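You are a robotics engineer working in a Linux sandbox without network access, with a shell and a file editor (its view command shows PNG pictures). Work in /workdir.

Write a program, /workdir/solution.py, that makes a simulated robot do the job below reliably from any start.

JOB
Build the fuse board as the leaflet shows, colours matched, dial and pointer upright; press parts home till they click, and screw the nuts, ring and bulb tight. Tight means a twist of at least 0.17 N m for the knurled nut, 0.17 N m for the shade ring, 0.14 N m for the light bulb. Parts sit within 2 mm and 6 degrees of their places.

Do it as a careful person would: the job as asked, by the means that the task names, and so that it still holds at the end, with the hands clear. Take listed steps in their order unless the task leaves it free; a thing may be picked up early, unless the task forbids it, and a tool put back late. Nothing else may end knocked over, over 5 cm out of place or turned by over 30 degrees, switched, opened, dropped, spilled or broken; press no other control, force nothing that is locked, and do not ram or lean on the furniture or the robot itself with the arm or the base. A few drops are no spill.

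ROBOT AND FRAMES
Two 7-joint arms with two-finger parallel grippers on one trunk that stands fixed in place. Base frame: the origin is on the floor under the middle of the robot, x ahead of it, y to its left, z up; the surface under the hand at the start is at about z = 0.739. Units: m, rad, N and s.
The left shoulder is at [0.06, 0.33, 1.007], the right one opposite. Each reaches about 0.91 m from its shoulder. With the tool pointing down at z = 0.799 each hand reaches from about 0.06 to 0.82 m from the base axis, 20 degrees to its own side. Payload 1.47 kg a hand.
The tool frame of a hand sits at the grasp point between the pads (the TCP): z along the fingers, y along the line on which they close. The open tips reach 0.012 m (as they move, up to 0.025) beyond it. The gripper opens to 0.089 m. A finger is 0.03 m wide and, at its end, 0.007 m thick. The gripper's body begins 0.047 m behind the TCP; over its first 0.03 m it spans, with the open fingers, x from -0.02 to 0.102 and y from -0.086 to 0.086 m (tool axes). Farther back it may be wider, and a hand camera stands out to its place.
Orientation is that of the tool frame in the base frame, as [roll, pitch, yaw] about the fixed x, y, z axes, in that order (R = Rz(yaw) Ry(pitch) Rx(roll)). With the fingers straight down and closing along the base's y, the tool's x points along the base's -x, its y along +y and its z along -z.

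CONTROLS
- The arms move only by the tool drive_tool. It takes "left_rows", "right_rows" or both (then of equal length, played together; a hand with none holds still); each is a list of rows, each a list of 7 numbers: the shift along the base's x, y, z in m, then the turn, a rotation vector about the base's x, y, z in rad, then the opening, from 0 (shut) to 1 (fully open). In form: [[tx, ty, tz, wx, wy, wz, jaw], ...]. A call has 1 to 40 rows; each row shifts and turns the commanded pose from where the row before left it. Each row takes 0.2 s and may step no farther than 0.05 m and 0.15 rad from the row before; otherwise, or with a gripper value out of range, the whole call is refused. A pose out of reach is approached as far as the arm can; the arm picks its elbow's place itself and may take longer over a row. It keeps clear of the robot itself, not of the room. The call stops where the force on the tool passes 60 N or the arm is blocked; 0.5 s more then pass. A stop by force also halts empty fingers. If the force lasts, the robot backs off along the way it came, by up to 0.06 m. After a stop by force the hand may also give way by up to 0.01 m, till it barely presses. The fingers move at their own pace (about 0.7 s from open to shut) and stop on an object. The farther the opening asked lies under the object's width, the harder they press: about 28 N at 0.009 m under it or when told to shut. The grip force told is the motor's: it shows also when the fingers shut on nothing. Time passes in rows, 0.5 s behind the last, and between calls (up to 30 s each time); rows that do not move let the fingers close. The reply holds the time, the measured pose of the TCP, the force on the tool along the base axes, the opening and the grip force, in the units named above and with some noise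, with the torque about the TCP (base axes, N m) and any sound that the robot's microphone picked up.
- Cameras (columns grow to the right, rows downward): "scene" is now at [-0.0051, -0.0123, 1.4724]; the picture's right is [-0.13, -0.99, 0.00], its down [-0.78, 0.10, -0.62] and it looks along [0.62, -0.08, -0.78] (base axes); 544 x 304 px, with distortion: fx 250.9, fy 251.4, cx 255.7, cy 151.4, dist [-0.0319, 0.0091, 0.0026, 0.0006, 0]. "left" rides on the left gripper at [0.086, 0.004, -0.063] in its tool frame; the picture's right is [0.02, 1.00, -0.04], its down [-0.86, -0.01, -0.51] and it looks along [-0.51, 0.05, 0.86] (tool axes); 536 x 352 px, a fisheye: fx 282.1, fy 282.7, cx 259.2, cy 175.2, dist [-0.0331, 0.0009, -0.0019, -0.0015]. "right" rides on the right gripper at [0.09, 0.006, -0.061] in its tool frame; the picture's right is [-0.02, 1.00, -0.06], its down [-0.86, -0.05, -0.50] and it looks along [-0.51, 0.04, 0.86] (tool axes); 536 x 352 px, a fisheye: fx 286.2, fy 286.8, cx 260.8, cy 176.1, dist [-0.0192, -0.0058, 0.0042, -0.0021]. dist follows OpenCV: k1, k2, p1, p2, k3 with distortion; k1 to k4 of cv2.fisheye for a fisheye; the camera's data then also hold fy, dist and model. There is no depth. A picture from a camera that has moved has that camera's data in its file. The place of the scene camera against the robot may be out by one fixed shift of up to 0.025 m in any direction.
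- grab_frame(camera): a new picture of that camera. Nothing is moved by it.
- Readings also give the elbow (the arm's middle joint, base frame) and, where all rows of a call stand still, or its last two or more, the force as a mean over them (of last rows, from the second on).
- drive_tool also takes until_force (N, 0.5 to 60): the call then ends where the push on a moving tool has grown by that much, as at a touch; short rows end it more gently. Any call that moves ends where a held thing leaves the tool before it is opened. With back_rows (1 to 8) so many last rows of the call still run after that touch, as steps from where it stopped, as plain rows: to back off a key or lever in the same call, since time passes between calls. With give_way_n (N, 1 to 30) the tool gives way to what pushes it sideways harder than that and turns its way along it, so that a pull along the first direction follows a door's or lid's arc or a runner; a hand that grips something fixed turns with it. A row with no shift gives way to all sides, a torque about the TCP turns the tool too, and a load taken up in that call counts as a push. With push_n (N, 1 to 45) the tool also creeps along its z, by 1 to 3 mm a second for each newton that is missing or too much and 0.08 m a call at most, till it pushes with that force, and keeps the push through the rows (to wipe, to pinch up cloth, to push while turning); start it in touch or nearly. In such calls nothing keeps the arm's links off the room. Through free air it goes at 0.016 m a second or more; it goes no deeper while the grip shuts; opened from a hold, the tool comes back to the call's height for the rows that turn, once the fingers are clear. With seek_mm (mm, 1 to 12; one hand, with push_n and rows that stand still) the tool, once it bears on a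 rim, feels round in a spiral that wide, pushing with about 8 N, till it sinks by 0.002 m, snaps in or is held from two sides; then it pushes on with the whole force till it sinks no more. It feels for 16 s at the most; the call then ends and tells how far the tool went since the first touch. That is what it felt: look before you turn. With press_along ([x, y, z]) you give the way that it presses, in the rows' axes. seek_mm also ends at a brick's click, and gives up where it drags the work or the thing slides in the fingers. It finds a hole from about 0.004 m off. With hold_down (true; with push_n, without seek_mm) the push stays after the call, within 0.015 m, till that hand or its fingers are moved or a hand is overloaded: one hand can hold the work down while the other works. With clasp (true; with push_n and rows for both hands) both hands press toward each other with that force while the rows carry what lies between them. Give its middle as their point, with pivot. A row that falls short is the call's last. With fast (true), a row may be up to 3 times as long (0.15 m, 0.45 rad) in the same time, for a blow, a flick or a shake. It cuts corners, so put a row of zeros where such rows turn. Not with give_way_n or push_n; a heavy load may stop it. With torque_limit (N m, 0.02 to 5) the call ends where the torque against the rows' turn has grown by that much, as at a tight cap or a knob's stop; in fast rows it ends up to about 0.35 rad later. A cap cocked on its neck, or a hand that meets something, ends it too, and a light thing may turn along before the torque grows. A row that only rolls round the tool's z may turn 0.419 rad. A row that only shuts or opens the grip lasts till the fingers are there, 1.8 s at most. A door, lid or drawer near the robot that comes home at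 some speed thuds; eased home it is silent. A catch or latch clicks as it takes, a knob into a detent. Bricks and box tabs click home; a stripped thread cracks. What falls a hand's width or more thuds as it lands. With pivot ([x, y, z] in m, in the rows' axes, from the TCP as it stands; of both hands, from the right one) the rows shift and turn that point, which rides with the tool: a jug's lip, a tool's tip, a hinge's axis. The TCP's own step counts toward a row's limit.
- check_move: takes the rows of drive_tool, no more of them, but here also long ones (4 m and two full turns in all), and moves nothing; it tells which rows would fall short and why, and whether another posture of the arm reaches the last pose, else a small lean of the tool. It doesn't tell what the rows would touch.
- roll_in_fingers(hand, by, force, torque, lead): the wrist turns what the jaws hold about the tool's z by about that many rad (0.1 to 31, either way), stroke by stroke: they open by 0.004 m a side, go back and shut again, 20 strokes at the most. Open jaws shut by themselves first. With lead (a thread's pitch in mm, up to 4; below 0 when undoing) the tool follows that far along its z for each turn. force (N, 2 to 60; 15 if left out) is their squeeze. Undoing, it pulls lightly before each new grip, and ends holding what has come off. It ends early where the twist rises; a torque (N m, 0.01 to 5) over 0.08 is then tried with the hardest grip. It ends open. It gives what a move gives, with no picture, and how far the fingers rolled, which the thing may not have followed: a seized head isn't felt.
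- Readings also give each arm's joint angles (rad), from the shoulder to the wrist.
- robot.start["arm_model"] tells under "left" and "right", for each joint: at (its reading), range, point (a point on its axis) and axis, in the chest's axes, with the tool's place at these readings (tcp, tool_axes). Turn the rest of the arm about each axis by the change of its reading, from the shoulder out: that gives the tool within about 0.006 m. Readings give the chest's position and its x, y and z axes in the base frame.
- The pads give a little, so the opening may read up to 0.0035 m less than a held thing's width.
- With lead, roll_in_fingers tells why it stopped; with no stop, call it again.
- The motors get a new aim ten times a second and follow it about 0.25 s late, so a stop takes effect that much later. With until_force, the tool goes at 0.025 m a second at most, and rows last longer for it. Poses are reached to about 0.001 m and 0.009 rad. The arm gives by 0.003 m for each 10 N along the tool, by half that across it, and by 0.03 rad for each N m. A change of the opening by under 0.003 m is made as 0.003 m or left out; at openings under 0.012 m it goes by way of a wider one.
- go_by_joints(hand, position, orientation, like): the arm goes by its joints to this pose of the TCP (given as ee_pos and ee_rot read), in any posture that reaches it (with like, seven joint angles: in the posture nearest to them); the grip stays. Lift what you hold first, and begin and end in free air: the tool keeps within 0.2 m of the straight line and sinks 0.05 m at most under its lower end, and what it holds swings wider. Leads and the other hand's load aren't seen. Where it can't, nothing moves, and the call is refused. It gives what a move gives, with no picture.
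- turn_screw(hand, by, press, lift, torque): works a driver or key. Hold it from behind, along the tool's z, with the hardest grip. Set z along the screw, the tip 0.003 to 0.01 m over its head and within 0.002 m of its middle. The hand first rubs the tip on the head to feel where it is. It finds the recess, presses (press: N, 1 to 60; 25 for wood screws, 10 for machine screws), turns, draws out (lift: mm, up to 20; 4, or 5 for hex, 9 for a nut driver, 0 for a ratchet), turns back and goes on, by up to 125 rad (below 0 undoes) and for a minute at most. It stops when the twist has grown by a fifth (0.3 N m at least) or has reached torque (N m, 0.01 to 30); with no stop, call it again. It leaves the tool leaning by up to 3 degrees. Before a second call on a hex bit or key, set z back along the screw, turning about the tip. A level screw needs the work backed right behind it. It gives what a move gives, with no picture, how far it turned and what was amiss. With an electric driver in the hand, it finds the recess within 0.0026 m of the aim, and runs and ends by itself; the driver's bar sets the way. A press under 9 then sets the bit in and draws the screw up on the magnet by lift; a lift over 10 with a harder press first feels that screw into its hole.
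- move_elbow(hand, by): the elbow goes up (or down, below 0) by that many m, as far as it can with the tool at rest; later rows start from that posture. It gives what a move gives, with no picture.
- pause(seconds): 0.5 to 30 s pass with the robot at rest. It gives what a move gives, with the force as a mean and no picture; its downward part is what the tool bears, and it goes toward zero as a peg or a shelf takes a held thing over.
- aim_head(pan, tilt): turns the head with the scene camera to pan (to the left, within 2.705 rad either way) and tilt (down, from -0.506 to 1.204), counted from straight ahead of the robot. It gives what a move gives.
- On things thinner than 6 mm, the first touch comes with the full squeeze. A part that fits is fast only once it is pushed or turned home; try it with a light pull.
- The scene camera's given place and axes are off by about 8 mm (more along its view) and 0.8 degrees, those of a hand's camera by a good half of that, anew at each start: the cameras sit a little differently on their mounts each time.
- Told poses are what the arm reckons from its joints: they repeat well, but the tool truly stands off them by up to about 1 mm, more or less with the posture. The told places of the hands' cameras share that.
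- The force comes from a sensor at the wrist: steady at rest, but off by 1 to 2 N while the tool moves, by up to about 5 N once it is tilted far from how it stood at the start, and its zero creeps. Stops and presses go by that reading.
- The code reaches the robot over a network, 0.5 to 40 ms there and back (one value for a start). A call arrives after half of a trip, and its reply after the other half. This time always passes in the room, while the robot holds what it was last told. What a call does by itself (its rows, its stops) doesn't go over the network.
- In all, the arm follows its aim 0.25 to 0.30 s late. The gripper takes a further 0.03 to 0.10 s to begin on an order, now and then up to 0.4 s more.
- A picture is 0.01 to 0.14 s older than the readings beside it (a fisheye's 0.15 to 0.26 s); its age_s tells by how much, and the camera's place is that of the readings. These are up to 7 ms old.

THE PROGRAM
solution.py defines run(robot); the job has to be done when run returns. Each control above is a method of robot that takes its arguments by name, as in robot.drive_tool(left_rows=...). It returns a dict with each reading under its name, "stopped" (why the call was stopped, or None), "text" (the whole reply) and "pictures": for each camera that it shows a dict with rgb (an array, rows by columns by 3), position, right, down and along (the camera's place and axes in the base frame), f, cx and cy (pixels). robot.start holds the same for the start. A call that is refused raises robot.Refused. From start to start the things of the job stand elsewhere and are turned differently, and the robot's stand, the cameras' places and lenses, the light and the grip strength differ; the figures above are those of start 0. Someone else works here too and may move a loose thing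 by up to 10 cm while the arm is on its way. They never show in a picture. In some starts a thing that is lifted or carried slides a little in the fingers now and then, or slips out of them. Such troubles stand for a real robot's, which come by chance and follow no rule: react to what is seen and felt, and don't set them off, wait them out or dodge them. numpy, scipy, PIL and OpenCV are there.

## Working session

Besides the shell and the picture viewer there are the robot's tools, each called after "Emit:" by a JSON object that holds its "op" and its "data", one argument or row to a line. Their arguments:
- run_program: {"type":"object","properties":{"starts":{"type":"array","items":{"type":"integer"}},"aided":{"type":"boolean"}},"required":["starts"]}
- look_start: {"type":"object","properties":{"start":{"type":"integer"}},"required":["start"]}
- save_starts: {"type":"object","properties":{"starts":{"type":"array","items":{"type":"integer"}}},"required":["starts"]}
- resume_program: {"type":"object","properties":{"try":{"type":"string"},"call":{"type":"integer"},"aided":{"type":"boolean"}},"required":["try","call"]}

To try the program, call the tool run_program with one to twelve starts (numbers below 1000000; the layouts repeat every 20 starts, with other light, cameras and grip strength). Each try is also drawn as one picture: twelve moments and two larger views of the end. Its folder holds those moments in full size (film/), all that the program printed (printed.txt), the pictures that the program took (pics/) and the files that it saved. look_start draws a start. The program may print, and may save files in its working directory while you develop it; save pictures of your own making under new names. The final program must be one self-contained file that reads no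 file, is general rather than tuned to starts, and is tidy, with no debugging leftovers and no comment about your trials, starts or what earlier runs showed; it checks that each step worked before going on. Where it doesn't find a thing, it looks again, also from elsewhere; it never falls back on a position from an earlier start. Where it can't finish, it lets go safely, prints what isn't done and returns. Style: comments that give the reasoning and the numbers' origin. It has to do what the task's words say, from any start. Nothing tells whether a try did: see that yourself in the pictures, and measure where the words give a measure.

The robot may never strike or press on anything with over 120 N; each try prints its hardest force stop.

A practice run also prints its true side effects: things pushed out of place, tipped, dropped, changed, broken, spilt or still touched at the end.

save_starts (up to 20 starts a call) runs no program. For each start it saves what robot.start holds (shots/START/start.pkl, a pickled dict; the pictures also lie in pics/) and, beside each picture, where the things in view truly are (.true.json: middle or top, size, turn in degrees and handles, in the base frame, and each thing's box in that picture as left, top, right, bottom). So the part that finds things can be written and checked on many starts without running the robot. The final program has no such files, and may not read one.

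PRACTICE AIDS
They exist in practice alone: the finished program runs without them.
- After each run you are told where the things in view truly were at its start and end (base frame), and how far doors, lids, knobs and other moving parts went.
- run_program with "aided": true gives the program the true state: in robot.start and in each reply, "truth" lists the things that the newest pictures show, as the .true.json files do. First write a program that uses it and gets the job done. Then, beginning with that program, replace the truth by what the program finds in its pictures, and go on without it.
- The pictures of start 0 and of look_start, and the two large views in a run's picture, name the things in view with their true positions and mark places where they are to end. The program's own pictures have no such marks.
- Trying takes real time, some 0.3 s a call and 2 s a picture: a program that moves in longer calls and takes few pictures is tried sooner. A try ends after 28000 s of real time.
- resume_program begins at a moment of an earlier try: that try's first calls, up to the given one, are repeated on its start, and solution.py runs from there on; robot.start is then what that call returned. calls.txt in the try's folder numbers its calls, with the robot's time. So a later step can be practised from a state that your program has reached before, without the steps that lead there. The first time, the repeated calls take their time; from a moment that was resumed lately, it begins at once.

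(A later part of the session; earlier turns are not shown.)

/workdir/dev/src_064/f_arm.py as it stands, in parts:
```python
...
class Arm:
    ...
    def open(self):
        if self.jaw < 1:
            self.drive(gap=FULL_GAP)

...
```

View /workdir/v/a.png

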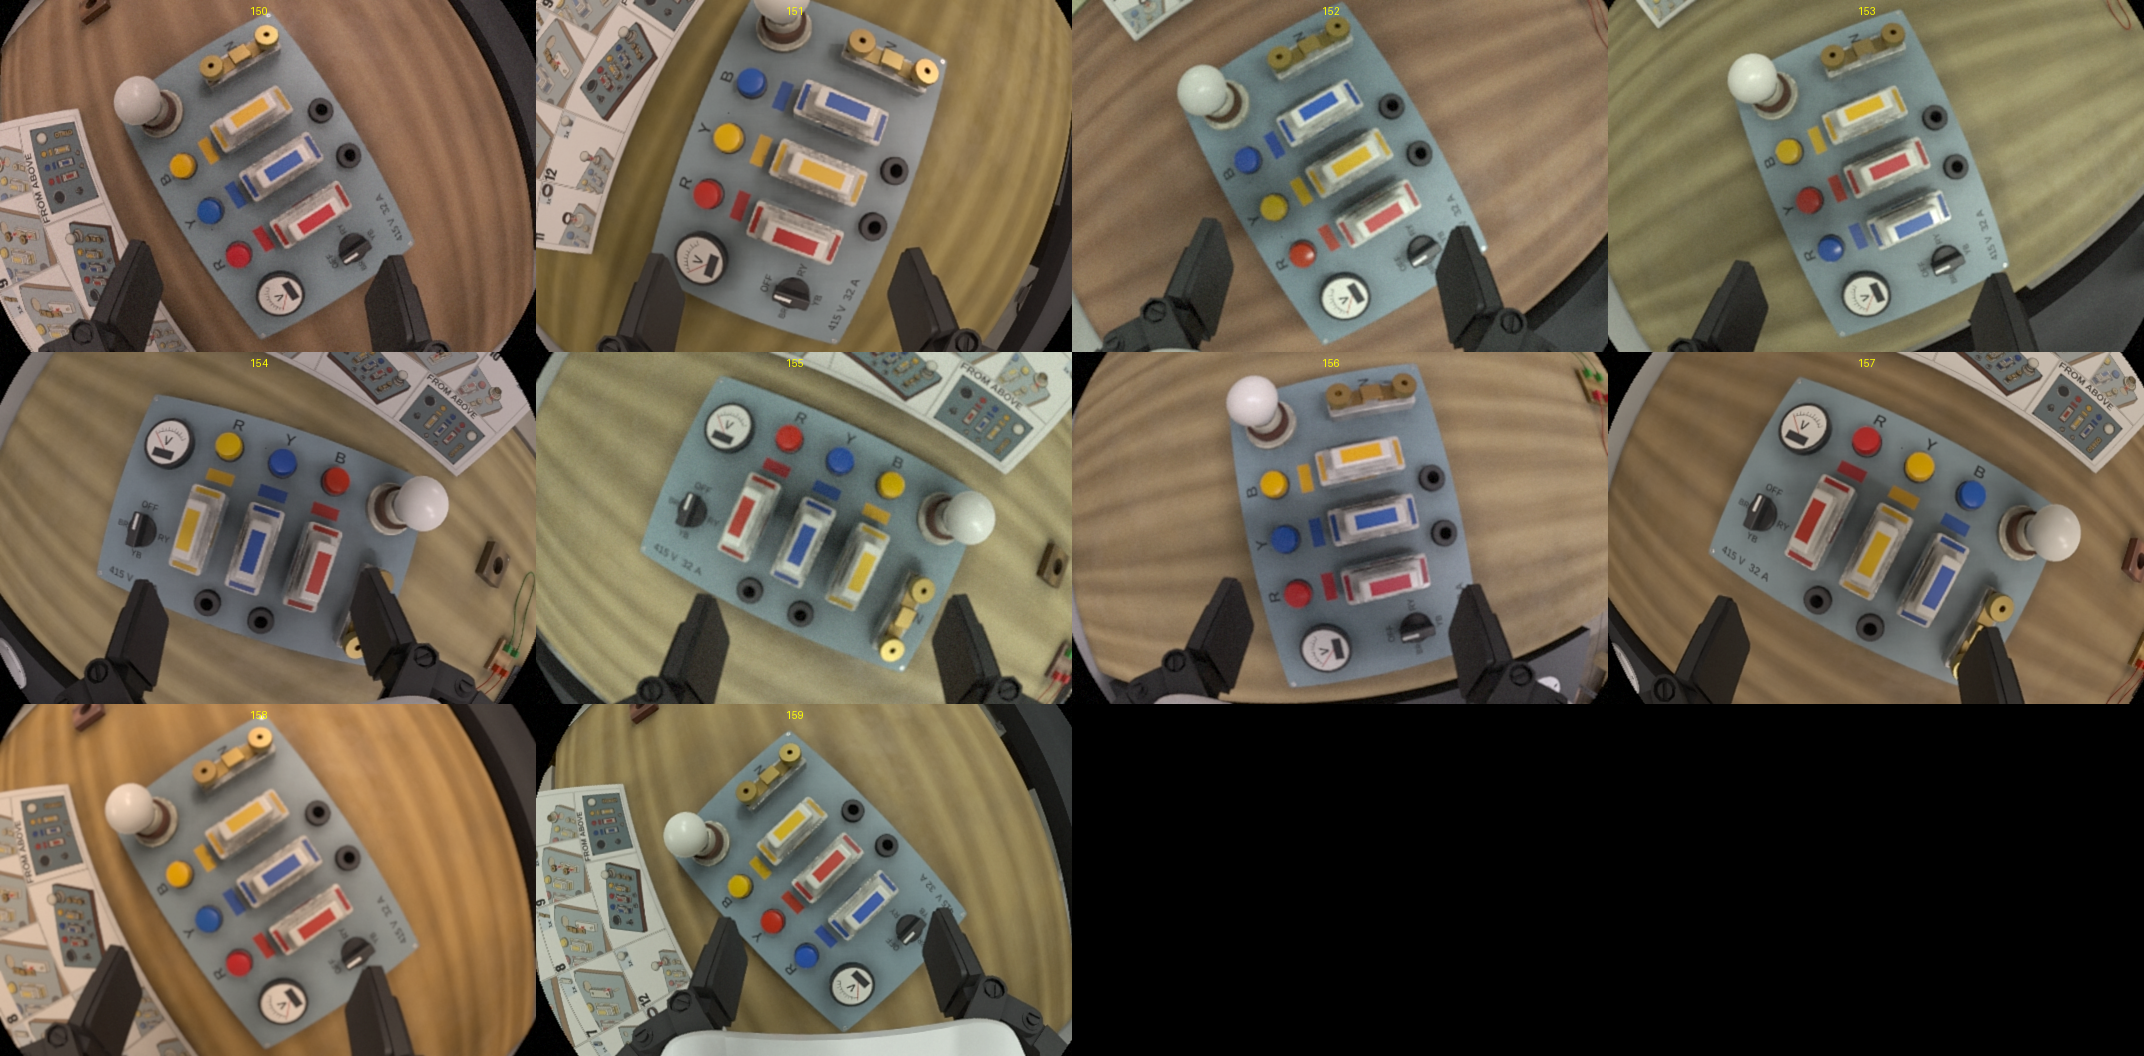

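```bash
cd /workdir && cmp solution.py dev/final_064.py && echo same && python3 -m py_compile solution.py && wc -l solution.py && ls runs | tail -12 && ls runs/064_start158 && sed -n 1200,1232p runs/064_start158/calls.txt | cut -c1-260
```

```text
same
2585 solution.py
058_start149
063_start143
064_start150
064_start151
064_start152
064_start153
064_start154
064_start155
064_start156
064_start157
064_start158
064_start159
calls.txt
film
film.png
pics
printed.txt
solution.py
1200 1926.1 s go_by_joints
1201 1926.8 s drive_tool
1202 1926.9 s grab_frame
1203 1928.4 s drive_tool
1204 1931.6 s drive_tool
1205 1934.2 s drive_tool
1206 1935.1 s drive_tool
1207 1935.9 s drive_tool
1208 1935.9 s grab_frame
1209 1937.4 s drive_tool
1210 1938.5 s drive_tool
1211 1939.9 s drive_tool
1212 1940.9 s drive_tool
1213 1942.2 s drive_tool
1214 1944.0 s go_by_joints
1215 1944.7 s drive_tool
1216 1944.7 s grab_frame
1217 1947.6 s go_by_joints
1218 1948.4 s drive_tool
1219 1948.4 s grab_frame
1220 1952.7 s drive_tool
1221 1954.8 s go_by_joints
1222 1956.2 s go_by_joints
1223 1957.1 s drive_tool
1224 1958.8 s go_by_joints
1225 1959.5 s drive_tool
1226 1959.5 s grab_frame
1227 1961.5 s drive_tool
1228 1962.6 s drive_tool
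1229 1963.6 s drive_tool
1230 1964.6 s drive_tool
1231 1965.8 s drive_tool
1232 1969.0 s go_by_joints
```

```bash
cd /workdir && cat runs/064_start151/printed.txt | tail -40; echo ----; cat runs/064_start158/printed.txt | tail -50; echo; head -5 runs/064_start151/calls.txt | cut -c1-300; grep -n -i "force\|stop" runs/064_start151/calls.txt | grep -v until_force | head -20 | cut -c1-260
```

```text
The fuse board is built.
----
fuse base: the hand met something; trying again
fuse carrier: it slipped out of the fingers; trying again
fuse carrier: it slipped out of the fingers; trying again
fuse carrier: it has slid in the fingers; trying again
fuse carrier: it has slid in the fingers; trying again
fuse carrier: it is not held as planned; trying again
lamp holder: it slipped out of the fingers; trying again
lamp holder: the way was cut short; trying again
lamp holder: the hand met something; trying again
lamp holder: the hand met something; trying again
lamp holder: the hand met something; trying again
lamp holder: the hand met something; trying again
lamp holder: the hand met something; trying again
lamp holder: the hand met something; trying again
lamp holder: the hand met something; trying again
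lamp holder: the hand met something; trying again
The fuse board is built.

1 3.3 s go_by_joints
2 6.8 s go_by_joints
3 7.6 s drive_tool
4 7.6 s grab_frame
5 10.7 s go_by_joints
```

```bash
cd /workdir && ls runs/064_start158/pics | awk -F_ '$1>=1250 && $1<=1330' | grep png | tr '\n' ' '; python3 - <<'E'
from PIL import Image, ImageDraw
import glob, json, os
fs=[f for f in sorted(glob.glob('runs/064_start158/pics/*_right.png'), key=lambda f:int(os.path.basename(f).split('_')[0])) if 1262<=int(os.path.basename(f).split('_')[0])<=1330][:9]
W,H=536,352
S=Image.new('RGB',(W*3,H*3))
for i,f in enumerate(fs):
    im=Image.open(f).convert('RGB'); d=ImageDraw.Draw(im)
    t=os.path.basename(f)
    j=f[:-4]+'.json'
    if os.path.exists(j):
        c=json.load(open(j)); 
        p=c.get('position'); 
        if p: t+=' '+str([round(x,3) for x in p])
    d.rectangle([0,0,300,14],fill='black'); d.text((2,2),t,fill='white')
    S.paste(im,((i%3)*W,(i//3)*H))
S.save('/tmp/stop158.png')
E
```

```text
1259_right.png 1269_right.png 1275_right.png 1283_right.png 1286_right.png 1293_right.png 1303_right.png 1313_left.png 1316_left.png 1319_left.png 1322_left.png 1325_left.png 1328_left.png 
```

View /tmp/stop158.png

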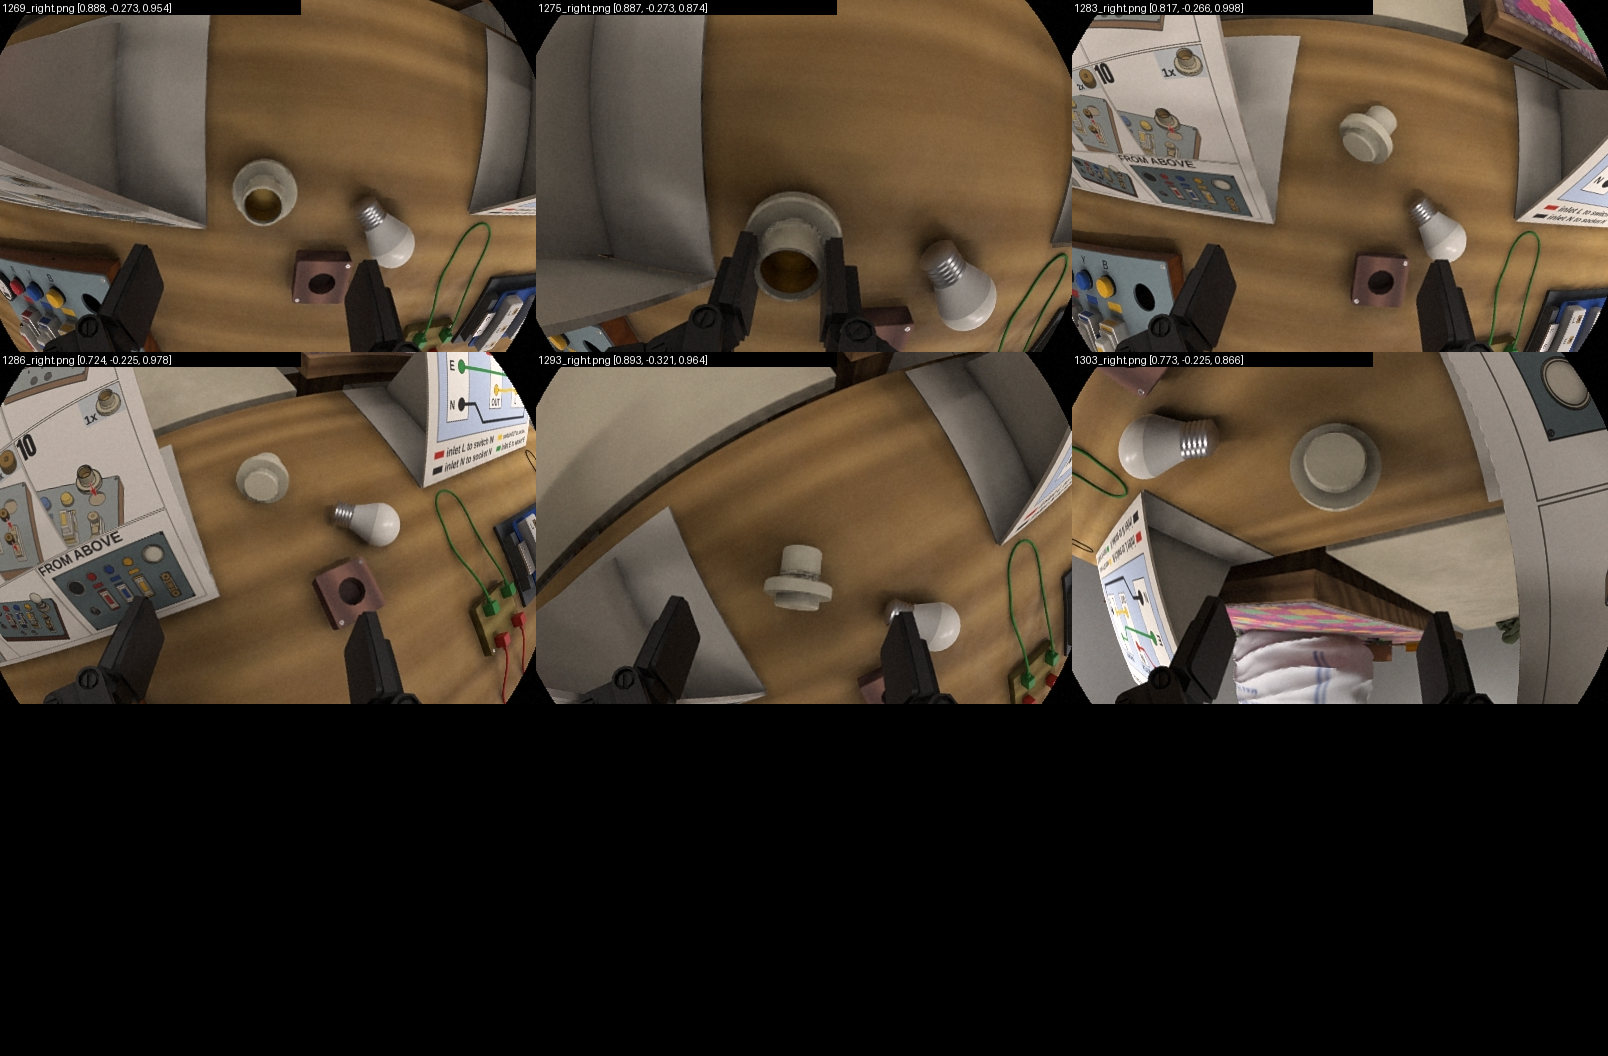

